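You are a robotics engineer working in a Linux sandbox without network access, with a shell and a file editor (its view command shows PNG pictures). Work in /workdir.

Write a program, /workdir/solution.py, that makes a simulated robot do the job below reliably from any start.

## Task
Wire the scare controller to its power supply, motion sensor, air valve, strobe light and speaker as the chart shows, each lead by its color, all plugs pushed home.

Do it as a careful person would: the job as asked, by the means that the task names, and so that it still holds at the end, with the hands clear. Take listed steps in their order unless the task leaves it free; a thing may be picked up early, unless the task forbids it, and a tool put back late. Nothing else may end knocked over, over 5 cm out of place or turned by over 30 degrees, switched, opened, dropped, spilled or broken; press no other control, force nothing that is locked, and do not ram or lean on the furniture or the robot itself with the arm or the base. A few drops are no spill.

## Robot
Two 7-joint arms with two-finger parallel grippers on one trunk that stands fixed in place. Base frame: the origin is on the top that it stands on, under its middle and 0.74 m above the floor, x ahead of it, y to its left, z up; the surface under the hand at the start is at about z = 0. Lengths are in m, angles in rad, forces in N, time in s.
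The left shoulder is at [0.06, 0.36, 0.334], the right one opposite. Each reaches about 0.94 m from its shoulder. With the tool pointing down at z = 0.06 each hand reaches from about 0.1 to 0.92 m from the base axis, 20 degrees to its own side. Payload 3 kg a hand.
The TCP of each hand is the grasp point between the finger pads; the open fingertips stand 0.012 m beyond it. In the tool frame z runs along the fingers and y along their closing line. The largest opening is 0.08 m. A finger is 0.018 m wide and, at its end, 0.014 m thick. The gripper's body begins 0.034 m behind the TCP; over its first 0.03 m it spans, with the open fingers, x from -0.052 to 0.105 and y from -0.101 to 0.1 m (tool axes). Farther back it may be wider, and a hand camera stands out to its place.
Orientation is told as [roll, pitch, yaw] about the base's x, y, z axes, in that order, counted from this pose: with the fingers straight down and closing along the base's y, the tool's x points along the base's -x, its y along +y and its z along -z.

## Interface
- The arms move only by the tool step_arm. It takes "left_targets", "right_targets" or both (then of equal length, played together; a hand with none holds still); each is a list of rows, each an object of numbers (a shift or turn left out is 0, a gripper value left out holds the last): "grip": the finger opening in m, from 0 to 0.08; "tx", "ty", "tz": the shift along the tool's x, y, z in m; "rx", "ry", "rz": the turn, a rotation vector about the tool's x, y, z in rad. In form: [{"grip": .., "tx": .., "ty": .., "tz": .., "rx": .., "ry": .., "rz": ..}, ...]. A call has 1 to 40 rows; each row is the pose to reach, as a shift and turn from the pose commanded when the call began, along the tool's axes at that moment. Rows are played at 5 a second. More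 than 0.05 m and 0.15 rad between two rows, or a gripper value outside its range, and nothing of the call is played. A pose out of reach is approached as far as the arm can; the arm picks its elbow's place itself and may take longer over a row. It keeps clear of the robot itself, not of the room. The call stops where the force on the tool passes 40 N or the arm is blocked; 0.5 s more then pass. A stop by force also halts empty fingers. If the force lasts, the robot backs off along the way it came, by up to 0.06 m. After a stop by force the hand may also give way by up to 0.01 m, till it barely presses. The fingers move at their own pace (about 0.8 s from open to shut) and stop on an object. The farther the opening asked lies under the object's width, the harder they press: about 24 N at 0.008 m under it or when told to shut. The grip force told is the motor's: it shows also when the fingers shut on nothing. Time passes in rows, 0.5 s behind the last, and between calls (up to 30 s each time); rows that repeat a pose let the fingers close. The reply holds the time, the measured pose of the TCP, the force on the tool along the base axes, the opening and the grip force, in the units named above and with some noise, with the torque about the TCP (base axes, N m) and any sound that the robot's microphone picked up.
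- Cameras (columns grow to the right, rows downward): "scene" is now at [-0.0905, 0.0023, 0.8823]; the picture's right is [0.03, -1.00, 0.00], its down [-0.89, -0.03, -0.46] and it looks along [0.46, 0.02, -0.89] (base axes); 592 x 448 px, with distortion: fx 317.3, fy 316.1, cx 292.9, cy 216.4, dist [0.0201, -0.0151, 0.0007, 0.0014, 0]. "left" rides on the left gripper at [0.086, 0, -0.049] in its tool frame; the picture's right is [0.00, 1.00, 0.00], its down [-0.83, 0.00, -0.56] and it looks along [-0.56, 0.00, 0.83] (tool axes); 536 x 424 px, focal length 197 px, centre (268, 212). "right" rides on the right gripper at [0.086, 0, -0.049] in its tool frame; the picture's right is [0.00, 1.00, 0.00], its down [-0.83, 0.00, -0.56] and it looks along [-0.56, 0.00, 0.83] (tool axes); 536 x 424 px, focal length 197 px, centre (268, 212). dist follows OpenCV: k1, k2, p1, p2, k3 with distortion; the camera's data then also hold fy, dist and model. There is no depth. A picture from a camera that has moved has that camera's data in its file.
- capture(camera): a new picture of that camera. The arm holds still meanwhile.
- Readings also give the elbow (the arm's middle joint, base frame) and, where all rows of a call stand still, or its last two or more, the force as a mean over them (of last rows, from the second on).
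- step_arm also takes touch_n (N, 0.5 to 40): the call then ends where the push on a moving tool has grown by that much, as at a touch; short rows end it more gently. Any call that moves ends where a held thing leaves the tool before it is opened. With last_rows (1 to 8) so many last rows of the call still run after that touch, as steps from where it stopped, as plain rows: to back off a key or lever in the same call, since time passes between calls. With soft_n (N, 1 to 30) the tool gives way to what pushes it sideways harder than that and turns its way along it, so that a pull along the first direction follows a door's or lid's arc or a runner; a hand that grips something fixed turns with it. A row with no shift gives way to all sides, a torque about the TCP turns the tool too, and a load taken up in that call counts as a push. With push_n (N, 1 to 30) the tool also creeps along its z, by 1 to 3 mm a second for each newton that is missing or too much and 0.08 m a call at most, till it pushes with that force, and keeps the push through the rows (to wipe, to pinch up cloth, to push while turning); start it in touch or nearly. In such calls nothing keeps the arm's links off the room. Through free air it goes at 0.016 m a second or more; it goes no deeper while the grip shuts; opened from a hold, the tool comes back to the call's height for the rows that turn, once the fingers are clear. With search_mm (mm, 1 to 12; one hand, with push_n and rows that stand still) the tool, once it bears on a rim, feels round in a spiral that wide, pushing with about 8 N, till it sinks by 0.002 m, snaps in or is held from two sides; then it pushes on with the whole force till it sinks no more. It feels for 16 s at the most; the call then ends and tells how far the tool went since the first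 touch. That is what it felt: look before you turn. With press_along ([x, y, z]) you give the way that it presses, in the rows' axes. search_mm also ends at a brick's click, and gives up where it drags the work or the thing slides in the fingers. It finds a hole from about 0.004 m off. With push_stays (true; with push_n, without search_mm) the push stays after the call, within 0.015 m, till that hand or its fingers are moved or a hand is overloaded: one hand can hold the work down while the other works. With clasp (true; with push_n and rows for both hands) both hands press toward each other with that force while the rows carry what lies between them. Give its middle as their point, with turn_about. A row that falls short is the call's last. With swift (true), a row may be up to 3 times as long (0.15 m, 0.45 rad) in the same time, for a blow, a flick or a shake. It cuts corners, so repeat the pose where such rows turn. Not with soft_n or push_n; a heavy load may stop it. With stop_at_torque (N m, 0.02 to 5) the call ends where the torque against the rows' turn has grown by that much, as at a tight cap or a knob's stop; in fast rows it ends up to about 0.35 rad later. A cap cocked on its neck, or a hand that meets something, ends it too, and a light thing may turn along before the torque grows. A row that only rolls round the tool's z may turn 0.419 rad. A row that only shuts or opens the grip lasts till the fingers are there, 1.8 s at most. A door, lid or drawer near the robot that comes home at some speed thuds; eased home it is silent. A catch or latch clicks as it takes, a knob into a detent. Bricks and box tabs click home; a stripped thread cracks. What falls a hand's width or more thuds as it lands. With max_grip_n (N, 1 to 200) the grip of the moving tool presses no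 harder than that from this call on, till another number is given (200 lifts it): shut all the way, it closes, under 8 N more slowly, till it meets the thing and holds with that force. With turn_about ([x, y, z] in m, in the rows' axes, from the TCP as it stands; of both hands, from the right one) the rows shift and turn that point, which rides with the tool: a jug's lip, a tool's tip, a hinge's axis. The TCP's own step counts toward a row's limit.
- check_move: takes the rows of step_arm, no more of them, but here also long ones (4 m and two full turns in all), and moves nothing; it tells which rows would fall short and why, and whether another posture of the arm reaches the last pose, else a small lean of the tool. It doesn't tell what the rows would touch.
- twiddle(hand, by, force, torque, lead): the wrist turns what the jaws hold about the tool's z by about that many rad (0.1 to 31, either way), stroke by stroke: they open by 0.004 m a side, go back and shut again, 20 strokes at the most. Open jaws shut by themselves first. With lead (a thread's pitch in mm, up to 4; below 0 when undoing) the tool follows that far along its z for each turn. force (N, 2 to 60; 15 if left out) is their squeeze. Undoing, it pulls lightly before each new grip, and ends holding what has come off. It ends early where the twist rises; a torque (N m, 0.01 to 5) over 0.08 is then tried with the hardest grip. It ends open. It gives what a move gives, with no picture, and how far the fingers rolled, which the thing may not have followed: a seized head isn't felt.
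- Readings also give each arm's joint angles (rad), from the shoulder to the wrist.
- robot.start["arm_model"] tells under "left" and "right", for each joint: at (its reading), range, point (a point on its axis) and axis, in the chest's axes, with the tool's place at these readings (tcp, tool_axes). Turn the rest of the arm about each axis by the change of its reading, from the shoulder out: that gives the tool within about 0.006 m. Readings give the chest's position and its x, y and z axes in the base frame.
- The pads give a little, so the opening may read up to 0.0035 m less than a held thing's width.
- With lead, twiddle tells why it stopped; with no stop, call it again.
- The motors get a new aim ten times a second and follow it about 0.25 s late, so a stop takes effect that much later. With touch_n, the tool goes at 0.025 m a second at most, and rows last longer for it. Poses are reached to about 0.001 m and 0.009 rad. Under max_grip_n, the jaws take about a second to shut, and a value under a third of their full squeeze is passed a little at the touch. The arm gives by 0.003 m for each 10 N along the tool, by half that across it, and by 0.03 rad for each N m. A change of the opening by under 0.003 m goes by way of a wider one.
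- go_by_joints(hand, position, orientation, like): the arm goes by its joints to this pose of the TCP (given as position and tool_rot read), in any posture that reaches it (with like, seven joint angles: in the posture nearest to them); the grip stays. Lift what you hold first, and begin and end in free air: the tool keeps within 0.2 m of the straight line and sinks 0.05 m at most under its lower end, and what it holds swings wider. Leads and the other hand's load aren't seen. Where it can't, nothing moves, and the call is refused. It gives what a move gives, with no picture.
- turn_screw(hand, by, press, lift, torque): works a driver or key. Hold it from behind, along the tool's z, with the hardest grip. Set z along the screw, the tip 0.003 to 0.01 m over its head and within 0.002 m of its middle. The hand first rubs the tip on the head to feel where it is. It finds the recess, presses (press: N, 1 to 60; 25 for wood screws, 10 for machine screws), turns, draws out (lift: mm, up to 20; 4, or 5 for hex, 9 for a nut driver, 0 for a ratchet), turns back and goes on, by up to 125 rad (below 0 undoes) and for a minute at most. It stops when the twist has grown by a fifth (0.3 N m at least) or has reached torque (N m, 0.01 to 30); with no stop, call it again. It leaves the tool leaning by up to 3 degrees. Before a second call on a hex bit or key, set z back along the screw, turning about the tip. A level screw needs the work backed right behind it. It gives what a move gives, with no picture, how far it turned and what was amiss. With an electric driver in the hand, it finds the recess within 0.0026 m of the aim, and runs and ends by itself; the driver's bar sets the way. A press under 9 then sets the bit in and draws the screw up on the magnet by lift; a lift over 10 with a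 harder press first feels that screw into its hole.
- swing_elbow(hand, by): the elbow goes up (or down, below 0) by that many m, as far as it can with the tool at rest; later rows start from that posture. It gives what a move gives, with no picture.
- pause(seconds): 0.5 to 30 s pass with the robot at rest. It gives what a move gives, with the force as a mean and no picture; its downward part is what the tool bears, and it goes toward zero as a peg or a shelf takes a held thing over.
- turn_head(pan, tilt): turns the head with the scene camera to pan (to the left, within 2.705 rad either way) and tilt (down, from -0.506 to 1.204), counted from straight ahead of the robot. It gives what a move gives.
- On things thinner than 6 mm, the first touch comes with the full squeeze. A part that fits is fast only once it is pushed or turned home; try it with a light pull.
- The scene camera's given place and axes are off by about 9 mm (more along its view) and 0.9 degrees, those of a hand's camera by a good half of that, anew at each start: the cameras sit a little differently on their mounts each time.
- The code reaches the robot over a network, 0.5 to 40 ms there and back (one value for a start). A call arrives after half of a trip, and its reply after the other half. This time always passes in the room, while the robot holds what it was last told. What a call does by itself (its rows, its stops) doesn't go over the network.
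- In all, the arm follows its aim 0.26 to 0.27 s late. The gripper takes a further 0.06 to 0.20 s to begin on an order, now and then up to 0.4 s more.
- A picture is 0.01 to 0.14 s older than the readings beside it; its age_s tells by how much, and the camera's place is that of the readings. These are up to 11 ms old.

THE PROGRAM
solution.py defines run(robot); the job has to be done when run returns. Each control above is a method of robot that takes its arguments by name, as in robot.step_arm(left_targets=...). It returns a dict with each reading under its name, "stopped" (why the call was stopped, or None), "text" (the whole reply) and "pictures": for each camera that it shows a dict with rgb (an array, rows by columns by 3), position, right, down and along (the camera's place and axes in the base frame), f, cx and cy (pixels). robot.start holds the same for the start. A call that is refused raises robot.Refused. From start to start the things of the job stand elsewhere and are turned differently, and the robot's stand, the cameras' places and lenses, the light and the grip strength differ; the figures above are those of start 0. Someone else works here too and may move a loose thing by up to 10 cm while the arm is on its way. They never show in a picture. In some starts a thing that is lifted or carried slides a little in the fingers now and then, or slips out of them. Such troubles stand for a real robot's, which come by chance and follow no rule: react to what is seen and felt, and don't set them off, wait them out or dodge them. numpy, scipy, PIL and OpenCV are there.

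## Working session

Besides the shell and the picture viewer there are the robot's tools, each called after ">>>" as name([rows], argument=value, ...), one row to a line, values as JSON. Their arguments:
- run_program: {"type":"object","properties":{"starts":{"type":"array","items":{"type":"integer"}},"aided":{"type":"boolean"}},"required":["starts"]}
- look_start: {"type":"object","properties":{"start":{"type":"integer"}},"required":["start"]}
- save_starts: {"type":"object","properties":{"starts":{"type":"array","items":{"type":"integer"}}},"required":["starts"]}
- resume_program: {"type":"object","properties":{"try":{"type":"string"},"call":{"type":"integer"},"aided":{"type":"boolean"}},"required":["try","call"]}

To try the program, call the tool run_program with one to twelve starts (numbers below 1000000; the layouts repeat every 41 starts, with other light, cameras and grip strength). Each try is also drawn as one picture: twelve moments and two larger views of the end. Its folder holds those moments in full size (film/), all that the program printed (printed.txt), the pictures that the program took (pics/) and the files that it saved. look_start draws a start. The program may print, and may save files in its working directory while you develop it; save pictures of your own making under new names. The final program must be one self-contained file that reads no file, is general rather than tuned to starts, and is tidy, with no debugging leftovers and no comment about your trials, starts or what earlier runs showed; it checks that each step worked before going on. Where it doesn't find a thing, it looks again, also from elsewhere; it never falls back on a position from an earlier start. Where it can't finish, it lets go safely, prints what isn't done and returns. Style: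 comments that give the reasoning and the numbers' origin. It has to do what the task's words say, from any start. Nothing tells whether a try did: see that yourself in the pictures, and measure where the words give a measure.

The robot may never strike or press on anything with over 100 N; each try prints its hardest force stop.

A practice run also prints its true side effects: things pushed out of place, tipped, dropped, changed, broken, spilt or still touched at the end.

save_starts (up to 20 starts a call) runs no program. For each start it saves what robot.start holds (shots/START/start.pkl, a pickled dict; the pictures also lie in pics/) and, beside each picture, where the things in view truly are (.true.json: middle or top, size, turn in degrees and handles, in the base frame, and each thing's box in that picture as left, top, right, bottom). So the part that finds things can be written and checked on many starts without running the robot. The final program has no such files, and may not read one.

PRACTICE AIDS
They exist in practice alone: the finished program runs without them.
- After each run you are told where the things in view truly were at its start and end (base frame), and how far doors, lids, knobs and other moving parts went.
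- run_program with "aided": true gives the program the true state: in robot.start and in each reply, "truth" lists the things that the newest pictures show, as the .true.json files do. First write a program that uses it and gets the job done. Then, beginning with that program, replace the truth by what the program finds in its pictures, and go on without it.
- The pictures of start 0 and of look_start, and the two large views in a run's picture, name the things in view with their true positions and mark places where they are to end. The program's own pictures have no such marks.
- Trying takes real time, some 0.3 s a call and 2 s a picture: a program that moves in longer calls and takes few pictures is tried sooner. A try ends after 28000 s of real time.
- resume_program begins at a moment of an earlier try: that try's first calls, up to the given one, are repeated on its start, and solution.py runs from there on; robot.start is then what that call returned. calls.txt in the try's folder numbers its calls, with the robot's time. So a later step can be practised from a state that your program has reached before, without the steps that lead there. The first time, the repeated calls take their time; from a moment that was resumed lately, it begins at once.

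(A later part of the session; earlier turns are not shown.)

View /workdir/tmp/a.png

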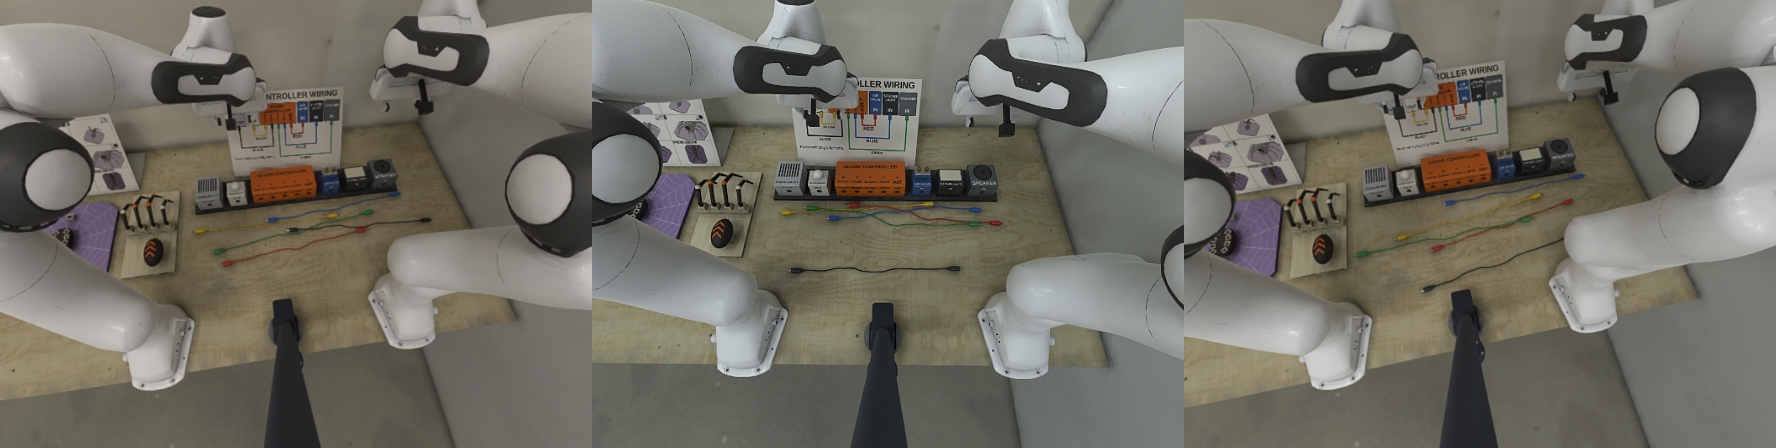

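```bash
cd /workdir/dev; ls; wc -l p*.py; cat build.sh; cat p1_geom.py
```

```text
all.py
build.sh
e1.py
e2.py
ed.py
harness.py
lib.py
logs.py
old4
old5
old6
old7
old8
p1_geom.py
p2_board.py
p3_leads.py
p4_bench.py
p5_hand.py
p6_plan.py
p7_job.py
seat.py
show.py
t1.py
t10.py
t11.py
t12.py
t13.py
t14.py
t15.py
t16.py
t17.py
t18.py
t19.py
t2.py
t20.py
t21.py
t22.py
t23.py
t24.py
t25.py
t26.py
t27.py
t28.py
t29.py
t3.py
t30.py
t31.py
t32.py
t33.py
t34.py
t35.py
t36.py
t37.py
t38.py
t39.py
t4.py
t40.py
t41.py
t5.py
t6.py
t7.py
t8.py
t9.py
t_board.py
x_collect.py
x_reach.py
  175 p1_geom.py
   99 p2_board.py
  190 p3_leads.py
  134 p4_bench.py
  180 p5_hand.py
  401 p6_plan.py
  508 p7_job.py
 1687 total
cd /workdir/dev
cat p1_geom.py p2_board.py p3_leads.py p4_bench.py p5_hand.py p6_plan.py p7_job.py > all.py
if [ "$1" = final ]; then grep -v -E '^\s*(dbg|note)\(|# dbg\(' all.py > ../solution.py; else cat all.py harness.py > ../solution.py; fi
python3 -m py_compile ../solution.py
"""Wire the scare controller as its chart shows.

The hand cameras measure the board, read the chart and map the leads by colour.  Then, again
and again: look at the bench, choose one step and carry it out.  A step takes a plug to its
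socket, or first lays it where it can be taken well.  Nothing is assumed to have stayed where it
was, so a failed step only leads to another look.  At the end every plug is pressed home.
"""
import collections
import dataclasses
import functools
import itertools

import cv2
import numpy as np
from scipy import ndimage, sparse
from scipy.optimize import least_squares, minimize
from scipy.sparse.csgraph import dijkstra
from scipy.spatial.transform import Rotation

# ---------------------------------------------------------------- the job's things
# Board frame: origin on the bench under the controller's middle socket, x into the
# devices' front faces, y to the left, z up.  Sizes were measured in hand-camera
# pictures and by touch; where the board stands is found anew in every run.
SOCKET_Y = np.array([0.270, 0.170, 0.088, 0.044, 0.0, -0.044, -0.088, -0.170, -0.263, -0.370])
SOCKET_Z = 0.042
SOCKETS = np.stack([np.zeros(10), SOCKET_Y, np.full(10, SOCKET_Z)], axis=1)
CONTROLLER = ((0.0, 0.090), (-0.113, 0.113), (0.014, 0.078))
PLATE = ((-0.013, 0.110), (-0.416, 0.333), (0.0, 0.014))
DEVICES = ((0.0, 0.100), (-0.410, 0.320), (0.0, 0.078))
WALL_Y = -0.600
FIXTURES = [PLATE, DEVICES,
            ((0.010, 0.050), (0.150, 0.190), (0.0, 0.098)),          # the sensor's dome
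            ((0.028, 0.070), (-0.192, -0.148), (0.0, 0.112)),        # the valve's fittings
            ((-0.228, 0.100), (0.381, 0.700), (0.0, 0.020)),         # the stand of other parts
            ((-0.228, 0.100), (0.395, 0.700), (0.0, 0.100)),         # and what is on it
            ((-0.600, 0.400), (-0.900, WALL_Y), (0.0, 2.0))]         # the wall on the right
SEATED_PLUG = ((-0.042, 0.0), (-0.0095, 0.0095), (-0.009, 0.009))    # about its socket
CABLE_LENGTH = {"yellow": 0.43, "red": 0.43, "green": 0.50, "blue": 0.43, "black": 0.43}

HANDS = ("left", "right")
DOWN = np.diag([-1.0, 1.0, -1.0])        # the tool's axes at zero roll, pitch and yaw
CAMERA = np.array([0.086, 0.0, -0.049])  # in tool axes


def shoulder(side):
    return np.array([0.06, 0.36 * side, 0.334])


def turn_z(angle):
    c, s = np.cos(angle), np.sin(angle)
    return np.array([[c, -s, 0.0], [s, c, 0.0], [0.0, 0.0, 1.0]])


def make_pose(position, yaw=0.0, lean=0.0, roll=0.0):
    """A tool pose: it faces along yaw with its camera behind, the fingers lean forward,
    and the whole hand is then rolled about the level line that it faces along."""
    return np.array([*position, yaw, lean, roll], float)


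def tool_axes(pose):
    return Rotation.from_euler("ZXY", [pose[3], pose[5], -pose[4]]).as_matrix() @ DOWN


def shifted(pose, shift):
    return pose + np.r_[shift, 0.0, 0.0, 0.0]


def at_height(pose, z):
    return shifted(pose, [0.0, 0.0, z - pose[2]])


def heading(angle):
    return np.array([np.cos(angle), np.sin(angle), 0.0])


def wrap(angle):
    return (angle + np.pi) % (2 * np.pi) - np.pi


def box_corners(box):
    return np.array([[x, y, z] for x in box[0] for y in box[1] for z in box[2]])


def patch_of(xs, ys, z=0.0):
    """A level grid of points."""
    return np.stack(np.meshgrid(xs, ys, [z], indexing="ij"), axis=-1)[:, :, 0]


class Board:
    """The place of the device board in the base frame."""

    def __init__(self, x, y, yaw):
        self.origin = np.array([x, y, 0.0])
        self.yaw = yaw
        self.axes = turn_z(yaw)

    def to_base(self, points):
        return np.asarray(points, float) @ self.axes.T + self.origin

    def from_base(self, points):
        return (np.asarray(points, float) - self.origin) @ self.axes

    def socket(self, index):
        return self.to_base(SOCKETS[index])

    def entry(self, index):
        """Where the cable leaves a plug that sits in this socket."""
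        return self.to_base(SOCKETS[index] - [0.04, 0.0, 0.0])

    def depth(self, points):
        """How far the points lie in front of the devices."""
        return -self.from_base(points)[..., 0]


class View:
    """One picture with its camera; mount is a correction (shift, turn) in camera axes."""

    def __init__(self, picture, mount=np.zeros(6)):
        self.picture = picture
        self.rgb = picture["rgb"]
        axes = np.stack([picture[k] for k in ("right", "down", "along")], axis=1)
        self.position = picture["position"] + axes @ mount[:3]
        self.axes = axes @ Rotation.from_rotvec(mount[3:]).as_matrix()
        self.focal = np.array([picture["f"], picture.get("fy", picture["f"])])
        self.centre = np.array([picture["cx"], picture["cy"]]) - 0.5
        self.dist = picture.get("dist")
        self.dark = np.zeros(self.rgb.shape[:2], np.uint8)   # where black can't be told
        self.blind = np.zeros_like(self.dark)                # where no loose lead can

    def shares(self):
        shares = colour_shares(self.rgb)
        shares["black"] *= 1 - self.dark
        return shares

    def mark(self, mask, corners):
        """Draw a convex thing into one of the masks."""
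        pairs = np.array(list(itertools.combinations(corners, 2)))
        points = np.linspace(pairs[:, 0], pairs[:, 1], 30).reshape(-1, 3)
        points = points[(points - self.position) @ self.axes[:, 2] > 0.02]
        if len(points):
            cv2.fillConvexPoly(mask, cv2.convexHull(np.int32(self.project(points).round())), 1)

    def trusted(self, pixels, colour):
        at = pixels[:, 1], pixels[:, 0]
        return (1.0 - self.blind[at]) * (1.0 - self.dark[at] * (colour == "black"))

    def slant(self, points):
        """The tangent of the angle between the vertical and the line of sight."""
        line = self.position - points
        return np.linalg.norm(line[..., :2], axis=-1) / line[..., 2]

    def project(self, points):
        local = (np.asarray(points, float) - self.position) @ self.axes
        flat = local[..., :2] / np.maximum(local[..., 2:], 1e-3)
        if self.dist is not None:
            k1, k2, p1, p2, k3 = self.dist
            x, y = flat[..., 0], flat[..., 1]
            r2 = np.minimum(x * x + y * y, 2.0)
            gain = 1 + r2 * (k1 + r2 * (k2 + r2 * k3))
            flat = np.stack([x * gain + 2 * p1 * x * y + p2 * (r2 + 2 * x * x),
                             y * gain + p1 * (r2 + 2 * y * y) + 2 * p2 * x * y], axis=-1)
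        return flat * self.focal + self.centre

    def on_level(self, pixels, z):
        """Where the rays through these pixels meet the height z (distortion left out)."""
        flat = (np.asarray(pixels, float) - self.centre) / self.focal
        rays = np.concatenate([flat, np.ones_like(flat[..., :1])], axis=-1) @ self.axes.T
        return self.position + rays * (z - self.position[2]) / np.minimum(rays[..., 2:], -1e-3)

    def sample(self, image, points, outside=0.0):
        """The image's values at a 2-D array of points in space."""
        pixels = np.clip(self.project(points), -1e4, 1e4).astype(np.float32)
        return cv2.remap(image, pixels[..., 0], pixels[..., 1], cv2.INTER_LINEAR,
                         borderMode=cv2.BORDER_CONSTANT, borderValue=(outside,) * 4)
```

```bash
cd /workdir/dev; cat p5_hand.py
```

```text
# ---------------------------------------------------------------- moving
HIGH_Z = 0.22        # a move by joints may sink 0.05 m and tilt; the devices are 0.112 m high


class Trouble(Exception):
    """A step did not work out; the bench is looked at anew."""


class Hand:
    """One arm.  Every move is reckoned from the measured pose, so errors don't add up."""

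    def __init__(self, job, name, side):
        self.job, self.robot, self.name, self.side = job, job.robot, name, side
        self.mount = np.zeros(6)
        self.yaw = 0.0                   # counted on through half turns, like the wrist joint
        self.elbow_room = False

    def read(self, what):
        return np.array(self.job.reading[f"{self.name}_{what}"], float)

    @property
    def pose(self):
        yaw, roll, pitch = Rotation.from_euler("xyz", self.read("tool_rot")).as_euler("ZXY")
        return make_pose(self.read("position"), self.yaw + wrap(yaw - self.yaw), -pitch, roll)

    @property
    def width(self):
        return float(self.read("gripper_width"))

    @property
    def holding(self):
        return self.width > 0.001 and self.read("grasp_force") > 3.0

    @staticmethod
    def wrist(pose):
        return pose[:3] - 0.207 * tool_axes(pose)[:, 2]

    def span(self, pose):
        """From the shoulder to the last but one joint, which lies 0.088 m aside of the wrist."""
        x, y, z = (self.wrist(pose) - shoulder(self.side)) @ tool_axes(pose)
        return np.hypot(np.hypot(x, y) - 0.088, z)

    def roll(self, pose):
        """About how far the last joint is turned in."""
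        arm = self.wrist(pose) - shoulder(self.side)
        return self.side * (np.arctan2(arm[1], arm[0]) - pose[3])

    def crowding(self, pose):
        """The shift that gives the wrist enough room beside the other arm's shoulder."""
        away = (self.wrist(pose) - shoulder(-self.side)) * [1, 1, 0]
        return away * max(0.19 / np.linalg.norm(away) - 1, 0.0)

    def reaches(self, pose, margin=0.0):
        """A quick judgement from the arm's model: the elbow's range gives spans of 0.213 to
        0.719 m, and the last joint rolls from -2.08 to 3.65 rad.  Under 0.25 m or -1.9 rad the
        arm helps itself by swinging its elbow out by some 0.1 m."""
        span, roll = self.span(pose), self.roll(pose)
        least_span, least_roll = 0.25, -1.9
        if self.elbow_room:
            least_span, least_roll = 0.235, max(-2.4, -1.7 - 15 * (span - 0.235))
        return least_span + margin < span < 0.708 - margin and least_roll < roll < 3.4

    def strain(self, pose):
        """A cost for poses that fold the arm or its wrist tightly, or crowd the other arm."""
        return (0.5 * (self.span(pose) < 0.3) + 0.5 * (self.roll(pose) < -1.9)
                + 20 * np.linalg.norm(self.crowding(pose)))

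    def rows(self, poses, grip=None):
        start = self.pose
        axes = tool_axes(start)
        rows = []
        for pose in poses:
            shift = axes.T @ (pose[:3] - start[:3])
            turn = Rotation.from_matrix(axes.T @ tool_axes(pose)).as_rotvec()
            row = dict(zip(("tx", "ty", "tz", "rx", "ry", "rz"), map(float, np.r_[shift, turn])))
            if grip is not None:
                row["grip"] = float(grip)
            rows.append(row)
        return {self.name + "_targets": rows}

    def path(self, waypoints, step, turn):
        poses, last = [], self.pose
        for pose in waypoints:
            change = pose - last
            count = max(np.linalg.norm(change[:3]) / step, np.linalg.norm(change[3:]) / turn, 1)
            poses += list(np.linspace(last, pose, int(np.ceil(count)) + 1)[1:])
            last = pose
        return poses

    def can_follow(self, *waypoints):
        try:
            reply = self.robot.check_move(**self.rows(self.path(waypoints, 0.25, 1.0)))
        except self.robot.Refused:
            return False
        return "fall short" not in reply["text"]

    def play(self, poses, grip=None, **options):
        """One call; tells whether it ran to its end."""
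        reply = self.job.reading = self.robot.step_arm(**self.rows(poses, grip), **options)
        self.yaw = poses[-1][3]
        self.yaw = self.pose[3]
        return not reply["stopped"] and "out of reach" not in reply["text"]

    def try_move(self, *waypoints, grip=None, step=0.04, hold=0, **options):
        poses = self.path(waypoints, step, 0.125) + [waypoints[-1]] * hold
        while poses:
            # A call has 40 rows at most, and its rotation vectors must stay under half a turn.
            turned = np.cumsum(np.linalg.norm(np.diff([self.pose, *poses], axis=0)[:, 3:], axis=1))
            count = min(40, np.searchsorted(turned, 2.7))
            if not self.play(poses[:count], grip, **options):
                return False
            poses = poses[count:]
        return True

    def move(self, *waypoints, **options):
        if not self.try_move(*waypoints, **options):
            raise Trouble(self.job.reading["stopped"] or "a pose is out of reach")

    def rise(self):
        """Lift the hand well clear of the bench; tells whether it is up."""
        if self.pose[2] < HIGH_Z - 0.01:
            self.try_move(shifted(self.pose, [0.0, 0.0, 0.02]),
                          at_height(shifted(self.pose, self.crowding(self.pose)), HIGH_Z))
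        return self.pose[2] >= HIGH_Z - 0.01

    def travel(self, pose):
        """Go to a pose high over the bench and arrive with the elbow upright.  Left to
        itself, the elbow wanders from move to move, and in time it would meet the wall."""
        if not self.rise():
            note("cannot rise")
            self.try_move(at_height(pose, self.pose[2] + 0.15))
        inward = -self.roll(make_pose(pose[:3]))
        turn = Rotation.from_matrix(tool_axes(pose) @ DOWN).as_euler("xyz")
        try:
            self.job.reading = self.robot.go_by_joints(
                hand=self.name, position=pose[:3].tolist(), orientation=turn.tolist(),
                like=[inward, 0.3, 0.0, 1.9, 0.0, 1.2, inward])
            self.yaw = pose[3]
        except self.robot.Refused:
            note("go_by_joints refused")
            self.move(pose)
        if self.job.reading["stopped"]:
            raise Trouble(self.job.reading["stopped"])

    def lower(self, pose, touch_n=4.0):
        """Go down the last bit gently; gives how far above the pose the hand has ended."""
        creep = [shifted(pose, [0.0, 0.0, 0.001 * mm]) for mm in range(4, -1, -1)]
        self.try_move(*creep, step=0.0025, touch_n=touch_n)
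        return self.pose[2] - pose[2]

    def press(self, direction, force, **options):
        along = direction @ tool_axes(self.pose)
        self.play([self.pose] * 5, push_n=force, press_along=along.tolist(), **options)

    def grip(self, opening):
        self.play([self.pose], opening)

    def withdraw(self, opening):
        """Leave a plug in its socket.  A press leaves the arm's aim some 7 mm ahead of the
        hand, and the next move makes up for that: so this one must lead away from the device."""
        self.grip(opening)
        back = shifted(self.pose, -0.009 * heading(self.job.board.yaw))
        self.move(shifted(back, [0.0, 0.0, 0.003]), at_height(back, CARRY_Z + 0.01), step=0.025)

    def look(self):
        view = View(self.robot.capture(camera=self.name)["pictures"][self.name], self.mount)
        pose, inner = self.pose, self.width / 2
        for side in (1, -1):             # the pads are dark, and they mirror any plug's colour
            finger = ((-0.0095, 0.0095), (side * (inner - 0.001), side * (inner + 0.015)),
                      (-0.034, 0.0125))
            view.mark(view.blind, pose[:3] + box_corners(finger) @ tool_axes(pose).T)
        view.dark |= view.blind
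        board = self.job.board
        for box in (PLATE, DEVICES):
            view.mark(view.dark, board.to_base(box_corners(box)))
        for socket in self.job.filled:
            view.mark(view.blind, board.to_base(SOCKETS[socket] + box_corners(SEATED_PLUG)))
        return view
```

```bash
cd /workdir/dev; cat p6_plan.py
```

```text
# ---------------------------------------------------------------- planning
LEAN = 0.26          # lifts the hand's front over the devices, and keeps its camera off the bench
CARRY_Z = 0.105      # the hand and a held plug pass over the devices
STAND_OFF = 0.020    # from a plug's body to the device before the push: the longer pins are 14 mm
ACROSS, REVERSED, ALONG, ASKEW, CABLE = "across", "reversed", "along", "askew", "cable"
# What the opening reads with a good hold: a plug is 14 by 30 mm, a cable 3.5 mm thick.
HELD_WIDTH = {ACROSS: (0.011, 0.016), REVERSED: (0.011, 0.016), ALONG: (0.011, 0.035),
              ASKEW: (0.002, 0.06), CABLE: (0.001, 0.0055)}


@functools.lru_cache(None)
def hand_outline(opening):
    """Points on the hand's underside, in tool axes."""
    inner = opening / 2

    def both_sides(xs, ys, z):
        return [(x, side * y, z) for x in xs for y in ys for side in (1, -1)]

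    return np.array(
        both_sides((-0.009, 0.0, 0.009), inner + np.array([0.0, 0.007, 0.014]), 0.012)  # fingers
        + both_sides((-0.009, 0.009), [inner + 0.016], -0.008)
        + both_sides((-0.011, 0.011), [inner + 0.022], -0.02)
        + both_sides((-0.018, 0.018), np.linspace(0.0, 0.101, 11), -0.034)              # palm
        + both_sides((-0.032, 0.032), np.linspace(0.0, 0.104, 5), -0.06)
        + both_sides([-0.052], (0.0, 0.02), -0.045)                                     # its nose
        + both_sides(np.linspace(0.03, 0.104, 7), (0.0, 0.012, 0.024), -0.036))         # camera


class Obstacles:
    """Boxes that stand on the bench, each turned about the vertical."""

    def __init__(self, board, filled=(), plugs=()):
        self.boxes = []
        for box in FIXTURES:
            self.add(board.origin, board.yaw, box)
        for socket in filled:            # with the stiff first piece of its cable
            self.add(board.socket(socket), board.yaw, ((-0.05, 0.0), (-0.008, 0.008), (0, 0.0495)))
        for side in (1, -1):             # the arms' bases, with the room that they are given
            self.add(shoulder(side), 0.0, ((-0.2, 0.095), (-0.095, 0.095), (0, 0.4)))
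        self.add(np.zeros(3), 0.0, ((-0.2, 0.06), (-0.055, 0.055), (0, 1.0)))        # the mast
        for plug in plugs:
            top = plug.centre[2] + 0.008
            self.add(plug.centre, plug.yaw, ((-0.016, 0.016), (-0.0078, 0.0078), (0, top)))
            self.add(plug.centre, plug.yaw, ((-0.028, 0.028), (-0.003, 0.003), (0, top - 0.005)))
        self.boxes = np.array(self.boxes)

    def add(self, origin, yaw, box):
        middle = origin + turn_z(yaw) @ np.mean(box, axis=1)
        halves = np.ptp(box[:2], axis=1) / 2
        self.boxes.append([*middle[:2], np.cos(yaw), np.sin(yaw), *halves, box[2][1]])

    def gap(self, pose, opening):
        """The least room between the hand and any of them; below 0 they touch."""
        points = pose[:3] + hand_outline(opening) @ tool_axes(pose).T
        x, y, cos, sin, half_x, half_y, top = self.boxes.T[:, :, None]
        dx, dy = points[:, 0] - x, points[:, 1] - y
        return np.maximum.reduce([abs(dx * cos + dy * sin) - half_x,
                                  abs(dy * cos - dx * sin) - half_y, points[:, 2] - top]).min()


@dataclasses.dataclass
class Grasp:
    """One way to take a plug, or its cable.

    ACROSS takes the body by its sides with the pin ahead: only so can it be plugged in.  The
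    hand is 0.2 m long in the way it closes, so next to the board or in a crowd that doesn't
    fit; then the plug is first laid elsewhere, taken REVERSED, ALONG its body, ASKEW or by its
    CABLE.
    """
    hand: Hand
    kind: str
    turn: float                          # from the plug's heading to the tool's
    lean: float
    opening: float
    low: float = 0.0015                  # from the plug's underside up to the fingertips
    offset: tuple = (0.0, 0.0)           # of the fingers from its middle, along the tool's x and y
    cost: float = 0.0

    def pose(self, plug, near):
        """The pose in which the fingers shut; near is a yaw that settles the whole turns."""
        pose = make_pose(plug.centre, near + wrap(plug.yaw + self.turn - near), self.lean)
        if self.kind == ALONG:           # the fingertips rest on the pin and the sleeve
            up = 0.003
        else:
            radius = 0.002 if self.kind == CABLE else PLUG_HALF_WIDTH
            edge = (0.009 + self.offset[0]) * np.sin(self.lean)      # of the leaning tips
            up = (self.low - radius + edge) / np.cos(self.lean)
        return shifted(pose, tool_axes(pose) @ [*self.offset, -0.012 - up])

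    @property
    def lift(self):
        """A plug is lifted over the leads that hang from the sockets; a cable is drawn along."""
        return [0.0, 0.0, 0.018 if self.kind == CABLE else 0.055]

    def shut(self):
        """The grasp as it is once the pads have squared the thing between them."""
        if self.kind == ALONG:
            return self
        return dataclasses.replace(self, turn=np.pi * round(self.turn / np.pi))


@dataclasses.dataclass
class Step:
    """Take the thing (the plug, or a spot on its cable); then plug it in, or lay it down."""
    cost: float
    grasp: Grasp
    plug: Plug
    thing: Plug
    yaw: float                           # of the tool as it takes hold
    socket: int
    place: np.ndarray = None             # the tool's pose for laying it down
    roll: float = 0.0                    # of the tool at the socket


def in_tool_axes(plug, pose):
    axes = tool_axes(pose)
    return Plug(plug.colour, (plug.centre - pose[:3]) @ axes, axes.T @ plug.axes)


def well_held(lean):
    """A plug as it sits in the hand when all went as planned, in tool axes."""
    flat = Plug(None, [0.0, 0.0, PLUG_HALF_WIDTH], np.eye(3))
    return in_tool_axes(flat, Grasp(None, ACROSS, 0.0, lean, 0.0).pose(flat, 0.0))


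def socket_pose(board, socket, held, gap, roll):
    """The tool's pose with the held plug (given in tool axes) level and gap short of home."""
    lean = np.clip(np.arctan2(held.axes[2, 0], -held.axes[0, 0]), 0.05, 0.5)
    pose = make_pose(board.socket(socket), board.yaw, lean, roll)
    pin = tool_axes(pose) @ held.place([PLUG_HALF_LENGTH + 0.006, 0.0, 0.0])
    return shifted(pose, (0.006 - gap) * heading(board.yaw) - pin)


def ways_to_socket(board, socket, hands):
    """{(hand, lean): (roll, cost)}: with which least roll about the pin each of them gets there."""
    obstacles = Obstacles(board, set(range(len(SOCKETS))) - {socket})
    ways = {}
    for hand, lean in itertools.product(hands, (LEAN, 0.17, 0.35, 0.09)):
        for roll in -hand.side * np.arange(0.0, 0.25, 0.04):
            poses = [socket_pose(board, socket, well_held(lean), gap, roll) for gap in (0, STAND_OFF)]
            if all(hand.reaches(pose) and obstacles.gap(pose, 0.024) > 0.002 for pose in poses):
                ways[hand, lean] = roll, abs(roll) + 0.4 * hand.strain(poses[1])
                break
    return ways


class Planner:
    """Chooses the next step for one plug, given the bench as it lies.

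    Costs are rough odds of a mishap, scaled so that laying a plug elsewhere costs about 1.
    """

    def __init__(self, job, bench, plug, socket):
        self.job, self.board, self.bench = job, job.board, bench
        self.plug, self.socket, self.ways = plug, socket, job.ways[socket]
        self.failures, self.moves = job.failures[socket], job.mishaps[socket, "moved"]
        self.loose = [p for plugs in bench.plugs.values() for p in plugs if p is not plug]
        self.obstacles = Obstacles(self.board, job.filled, self.loose)
        left, right = job.wiring[plug.colour]
        self.side, mate = (1, right) if socket == left else (-1, left)
        # The lead's far end: the other socket, the other plug, or out of sight.
        self.anchored = mate in job.filled
        self.far_end = next((p.centre for p in self.loose if p.colour == plug.colour), None)
        if self.anchored:
            self.far_end = self.board.entry(mate)
        self.course = bench.trace(plug.colour, plug.place([-0.025, 0.0, 0.0]), self.far_end)
        self.others = [colour for colour in HUES if colour != plug.colour]
        self.arches = [colour for colour in self.others if job.filled & set(job.wiring[colour])]
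        # Lifted from under a lead that is plugged in, a plug would hook it and pull it out.
        crossings = list(bench.crossings(plug, self.course, self.arches))
        around = plug.place(patch_of(np.arange(-0.08, 0.04, CELL), np.arange(-0.04, 0.04, CELL)))
        if socket in job.caught and bench.cables(around, self.arches).mean() > 0.005:
            crossings.append(0.04)
        self.pinned_at = max(crossings, default=None)
        self.crossed = len(bench.crossings(plug, self.course, self.others)) > 0

    def holds(self, grasp, thing, margin=0.0):
        """The tool's poses (they differ by whole turns) in which this grasp is clear to make."""
        # A cable lies easiest if its plug is turned to the board from its own side.
        poses = [grasp.pose(thing, self.side * quarters * np.pi / 2) for quarters in (1, -3)]
        poses = [pose for pose in poses if grasp.hand.reaches(pose, margin)
                 and grasp.hand.reaches(at_height(pose, CARRY_Z), margin)]
        least = margin + (0.0005 if grasp.kind == ALONG else 0.0015)
        return poses if poses and self.obstacles.gap(poses[0], grasp.opening) > least else []

    def in_the_way(self, grasp, thing):
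        """The cost of the cables that lie where the fingers come down and close."""
        pose, inner = grasp.pose(thing, 0.0), grasp.opening / 2

        def share(nearest, colours):
            across = np.arange(nearest, inner + 0.016, 0.002)
            tips = patch_of(np.arange(-0.01, 0.011, 0.002), np.r_[across, -across], 0.012)
            found = self.bench.cables(pose[:3] + tips @ tool_axes(pose).T, colours)
            return min(0.7, 8 * found.mean()) + 2 * found.mean()

        if grasp.kind == CABLE:
            return 2.0 * max(share(0.0, self.others), share(inner - 0.0015, [thing.colour]))
        if grasp.kind == ALONG:
            return max(0.4 * share(0.014, self.others), share(0.014, self.arches))
        if grasp.kind == ASKEW:
            return max(share(0.007, self.others), 2.0 * share(0.007, self.arches))
        # Fingertips 4.5 mm up pass over a lying cable, though not over one that hangs.
        lying = max(share(0.007, self.others), share(0.0105, [thing.colour]))
        return max((0.4 if grasp.low > 0.004 else 2.0) * lying, share(0.007, self.arches))

    def rate(self, grasp, thing):
        """The grasp's steps without their sequel, with what speaks against them as cost."""
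        poses = self.holds(grasp, thing)
        if not poses:
            return []
        cost = (grasp.cost + self.in_the_way(grasp, thing)
                + 0.3 * (self.obstacles.gap(poses[0], grasp.opening) < 0.003)
                + 0.1 * (grasp.hand is not self.job.hand)
                + 0.5 * self.failures[grasp.kind] + self.failures[grasp.kind, grasp.hand])
        cost += sum(kind == grasp.kind and np.linalg.norm(spot - thing.centre) < 0.02
                    for kind, spot in self.job.awkward)
        if grasp.kind != CABLE:
            cost += max(4.0 * (self.pinned_at is not None), 2.0 * (thing.covered > 0.05),
                        0.6 * self.crossed)
        return [Step(cost + grasp.hand.strain(pose), grasp, self.plug, thing, pose[3], self.socket)
                for pose in poses]

    @staticmethod
    def by_the_sides(hand, kind, lean):
        """A low hold is the better one: held high, a plug tips when its pin meets the rim."""
        turn = 0.0 if kind == ACROSS else np.pi
        return [Grasp(hand, kind, turn, lean, opening, low, (0.0, aside),
                      abs(lean - LEAN) + 60 * (low - 0.0015) + 10 * (0.028 - opening + abs(aside)))
                for opening, aside in ((0.028, 0.0), (0.022, 0.0), (0.024, 0.002), (0.024, -0.002))
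                for low in (0.0015, 0.0045)]

    @staticmethod
    def by_the_ends(hand, turn):
        """Up to 0.2 rad off the plug's axis, the pads hold its end faces.  Farther off, they
        would ride up over its round corners; so there they go down beside the pin and the
        cable, which takes a wider opening, and they turn the plug as they close."""
        off = np.arcsin(abs(np.cos(turn)))
        if off < 0.21:
            kind, opening, cost = ALONG, 0.040, 0.3 + 1.5 * off
        elif 0.36 < off < 1.3:
            opening = round(np.clip(0.014 + 0.026 / np.tan(off), 0.034, 0.08), 3)
            kind, cost = ASKEW, 0.3 + 12 * opening
        else:
            return []
        return [Grasp(hand, kind, turn, lean, opening, 0.003, (back, 0.0),
                      cost + 0.2 * lean + 30 * abs(back))
                for lean in (0.09, 0.25, 0.33, 0.40) for back in (0.0, -0.003, 0.003, 0.0055)]

    def plug_in(self):
        """The best step that takes the plug straight to its socket, or None."""
        steps = []
        for (hand, lean), (roll, cost) in self.ways.items() if self.plug.match else ():
            for grasp in self.by_the_sides(hand, ACROSS, lean):
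                for step in self.rate(grasp, self.plug):
                    step.roll = roll
                    step.cost += cost + 0.6 * (self.side * step.yaw < -np.pi / 2)
                    steps.append(step)
        return min(steps, key=lambda step: step.cost, default=None)

    def ready(self, centre, yaw):
        """Whether a plug that lay there could be taken to its socket, with room to spare."""
        plug = Plug(None, centre, turn_z(yaw))
        return any(self.holds(Grasp(hand, ACROSS, 0.0, lean, 0.034), plug, 0.008)
                   for hand, lean in self.ways if lean == LEAN or (hand, LEAN) not in self.ways)

    def spots(self, trailing):
        """(cost, centre, yaw) of places to lay the plug down, the cheapest first."""
        plug = self.plug
        grid = patch_of(np.arange(-0.34, -0.09, 0.015), np.arange(-0.40, 0.35, 0.015))
        centres = self.board.to_base(grid.reshape(-1, 3)) + [0.0, 0.0, PLUG_HALF_WIDTH]

        def near(point, reach):
            return np.linalg.norm(centres - point, axis=1, keepdims=True) < reach

        shift = (centres - plug.centre)[:, :2]
        distance = np.linalg.norm(shift, axis=1, keepdims=True)
        if trailing:                     # a dragged plug ends up pointing back the way it came
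            yaws = np.arctan2(-shift[:, 1:], -shift[:, :1])
            cost = 9.0 * (distance < 0.06)
            if self.pinned_at is not None:                   # straight back, and well clear
                cost += abs(wrap(yaws - plug.yaw)) + 9.0 * (distance < self.pinned_at + 0.06)
        else:
            turns = np.linspace(-0.9, 0.9, 7)
            yaws = np.tile(plug.yaw + turns, (len(centres), 1))
            cost = 0.35 * abs(turns) + 9.0 * (distance < 0.03)
        cost += 2.0 * distance
        if self.far_end is not None:
            span = np.linalg.norm((centres - self.far_end)[:, :2], axis=1, keepdims=True)
            if self.anchored:            # it must not get taut
                cost += 9.0 * (span > CABLE_LENGTH[plug.colour] - 0.07)
            else:                        # the stiff cable would push its other plug away
                pushed = np.linalg.norm((plug.centre - self.far_end)[:2]) - span
                cost += 2.0 * np.maximum(pushed - 0.03, 0)
        along = np.stack([np.cos(yaws), np.sin(yaws), 0 * yaws], axis=-1)
        aside = np.cross([0.0, 0.0, 1.0], along)
        under = [self.bench.cables(centres[:, None] + x * along + y * aside, self.others)
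                 for x in np.linspace(-0.024, 0.024, 5) for y in np.linspace(-0.028, 0.028, 15)]
        cost += 5.0 * np.mean(under, axis=0)
        for other in self.loose:
            cost += 9.0 * near(other.centre, 0.04)
        for kind, spot in self.job.awkward:
            cost += 0.6 * (kind == ACROSS) * near(spot, 0.06)
        for flat in np.argsort(cost, axis=None):
            at = np.unravel_index(flat, cost.shape)
            if cost[at] > 5.0:
                return
            centre, yaw = centres[at[0]], yaws[at]
            # Let go, the springy cable turns the plug part of the way back to where it would
            # point by itself; a lead bends over some 0.25 m when its end is moved sideways.
            free = plug.yaw + np.arctan((centre - plug.centre) @ plug.axes[:, 1] / 0.25)
            back = 0.0 if trailing else 0.6 * wrap(free - yaw)
            if all(self.ready(centre, yaw + t) for t in (min(back, 0) - 0.15, max(back, 0) + 0.15)):
                yield cost[at], centre, yaw

    def plug_holds(self):
        """The best step, still without its place, of each sort of grasp on the plug itself."""
        for hand in self.job.hands:
            sorts = [self.by_the_sides(hand, kind, lean)
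                     for kind in (ACROSS, REVERSED) for lean in (LEAN, 0.09)]
            facing = self.board.yaw - self.plug.yaw
            turns = [*(facing + np.linspace(-0.16, 0.16, 5)),
                     *(eighths * np.pi / 4 for eighths in (-3, -2, -1, 1, 2, 3))]
            for grasps in sorts + [self.by_the_ends(hand, turn) for turn in turns]:
                rated = [step for grasp in grasps for step in self.rate(grasp, self.plug)]
                if rated and self.plug.match:
                    yield min(rated, key=lambda step: step.cost), 0.0

    def cable_holds(self):
        """The best steps that take the cable, each with how far behind the plug they take it."""
        course, colour = self.course, self.plug.colour
        behind = 0.025 + lengths_along(course)
        own = self.bench.maps[colour][self.bench.cell(course)]
        rated = []
        for i in range(6, len(course) - 6, 3):
            # Behind a plug in its socket the cable hangs in the air for about 0.1 m.
            hanging = self.anchored and behind[-1] - behind[i] < 0.11
            if hanging or own[i - 3:i + 4].min() < 0.15 or behind[i] < (self.pinned_at or 0) + 0.02:
                continue
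            dx, dy, _ = course[i - 5] - course[i + 5]
            spot = Plug(colour, [*course[i, :2], 0.002], turn_z(np.arctan2(dy, dx)))
            # A lead that runs under or beside this one would be taken along with it.
            strip = spot.place(patch_of(np.arange(-0.026, 0.027, CELL), (-0.004, 0.0, 0.004)))
            cost = 0.8 + 3.0 * behind[i] + 3.0 * self.bench.cables(strip, self.others).mean()
            # Where the hand has no room to close across the cable, it closes at a slant.
            for slant in (0.0, 0.5, 0.9):
                opening = round(0.015 + 0.02 * np.tan(slant), 3)
                grasps = [Grasp(hand, CABLE, turn, 0.0, opening, 0.0, cost=cost + 0.5 * slant)
                          for hand in self.job.hands
                          for turn in {slant, -slant, np.pi + slant, np.pi - slant}]
                steps = [step for grasp in grasps for step in self.rate(grasp, spot)]
                rated += [(step, behind[i]) for step in steps]
                if steps:
                    break
        return sorted(rated, key=lambda pair: pair[0].cost)[:40]

    def sweep(self, start, end):
        """The cost of leads that hang from their sockets in the way of fingers going low."""
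        points = np.linspace(start, end, 12)[:, None, None] + patch_of(*[np.arange(-5, 6) * 0.004] * 2)
        hanging = self.bench.cables(points, self.arches) * (self.board.depth(points) < 0.14)
        return 1.5 * min(1.0, 30 * hanging.mean())

    def way_is_clear(self, step, place):
        grasp = step.grasp
        way = np.linspace(grasp.pose(step.thing, step.yaw), place, 6)[1:-1]
        return self.obstacles.gap(place, grasp.opening) > 0.003 and all(
            self.obstacles.gap(shifted(pose, grasp.lift), 0.0) > 0.0 for pose in way)

    def lay_elsewhere(self):
        """The best step that brings the plug to where it can be taken to its socket, or None."""
        spots = [list(itertools.islice(self.spots(trailing), 60)) for trailing in (False, True)]
        best = None
        for step, behind in [*self.plug_holds(), *self.cable_holds()]:
            grasp = step.grasp
            trailing = grasp.kind == CABLE and (behind > 0.075 or self.pinned_at is not None)
            for cost, centre, yaw in spots[bool(trailing)]:
                if best and step.cost + cost >= best.cost:
                    break
                middle = [*(centre - behind * heading(yaw))[:2], step.thing.centre[2]]
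                place = grasp.shut().pose(Plug(None, middle, turn_z(yaw)), step.yaw)
                spare = CABLE_LENGTH[self.plug.colour] - behind - 0.05
                if self.anchored and np.linalg.norm(middle - self.far_end) > spare:
                    continue
                if grasp.hand.reaches(place, 0.02) and self.way_is_clear(step, place):
                    cost += step.cost + grasp.hand.strain(place)
                    if grasp.kind == CABLE:
                        cost += self.sweep(step.thing.centre, middle)
                    if not best or cost < best.cost:
                        best = dataclasses.replace(step, cost=cost, place=place)
        return best

    def best_step(self):
        """Plug it in if that is easy; each move that it has had makes the choice less choosy."""
        direct = self.plug_in()
        if direct and direct.cost < 0.8 + 0.4 * self.moves:
            return direct
        moved = self.lay_elsewhere()
        if moved:
            moved.cost += 0.8 + 0.3 * self.moves
        return min(filter(None, (direct, moved)), key=lambda step: step.cost, default=None)
```

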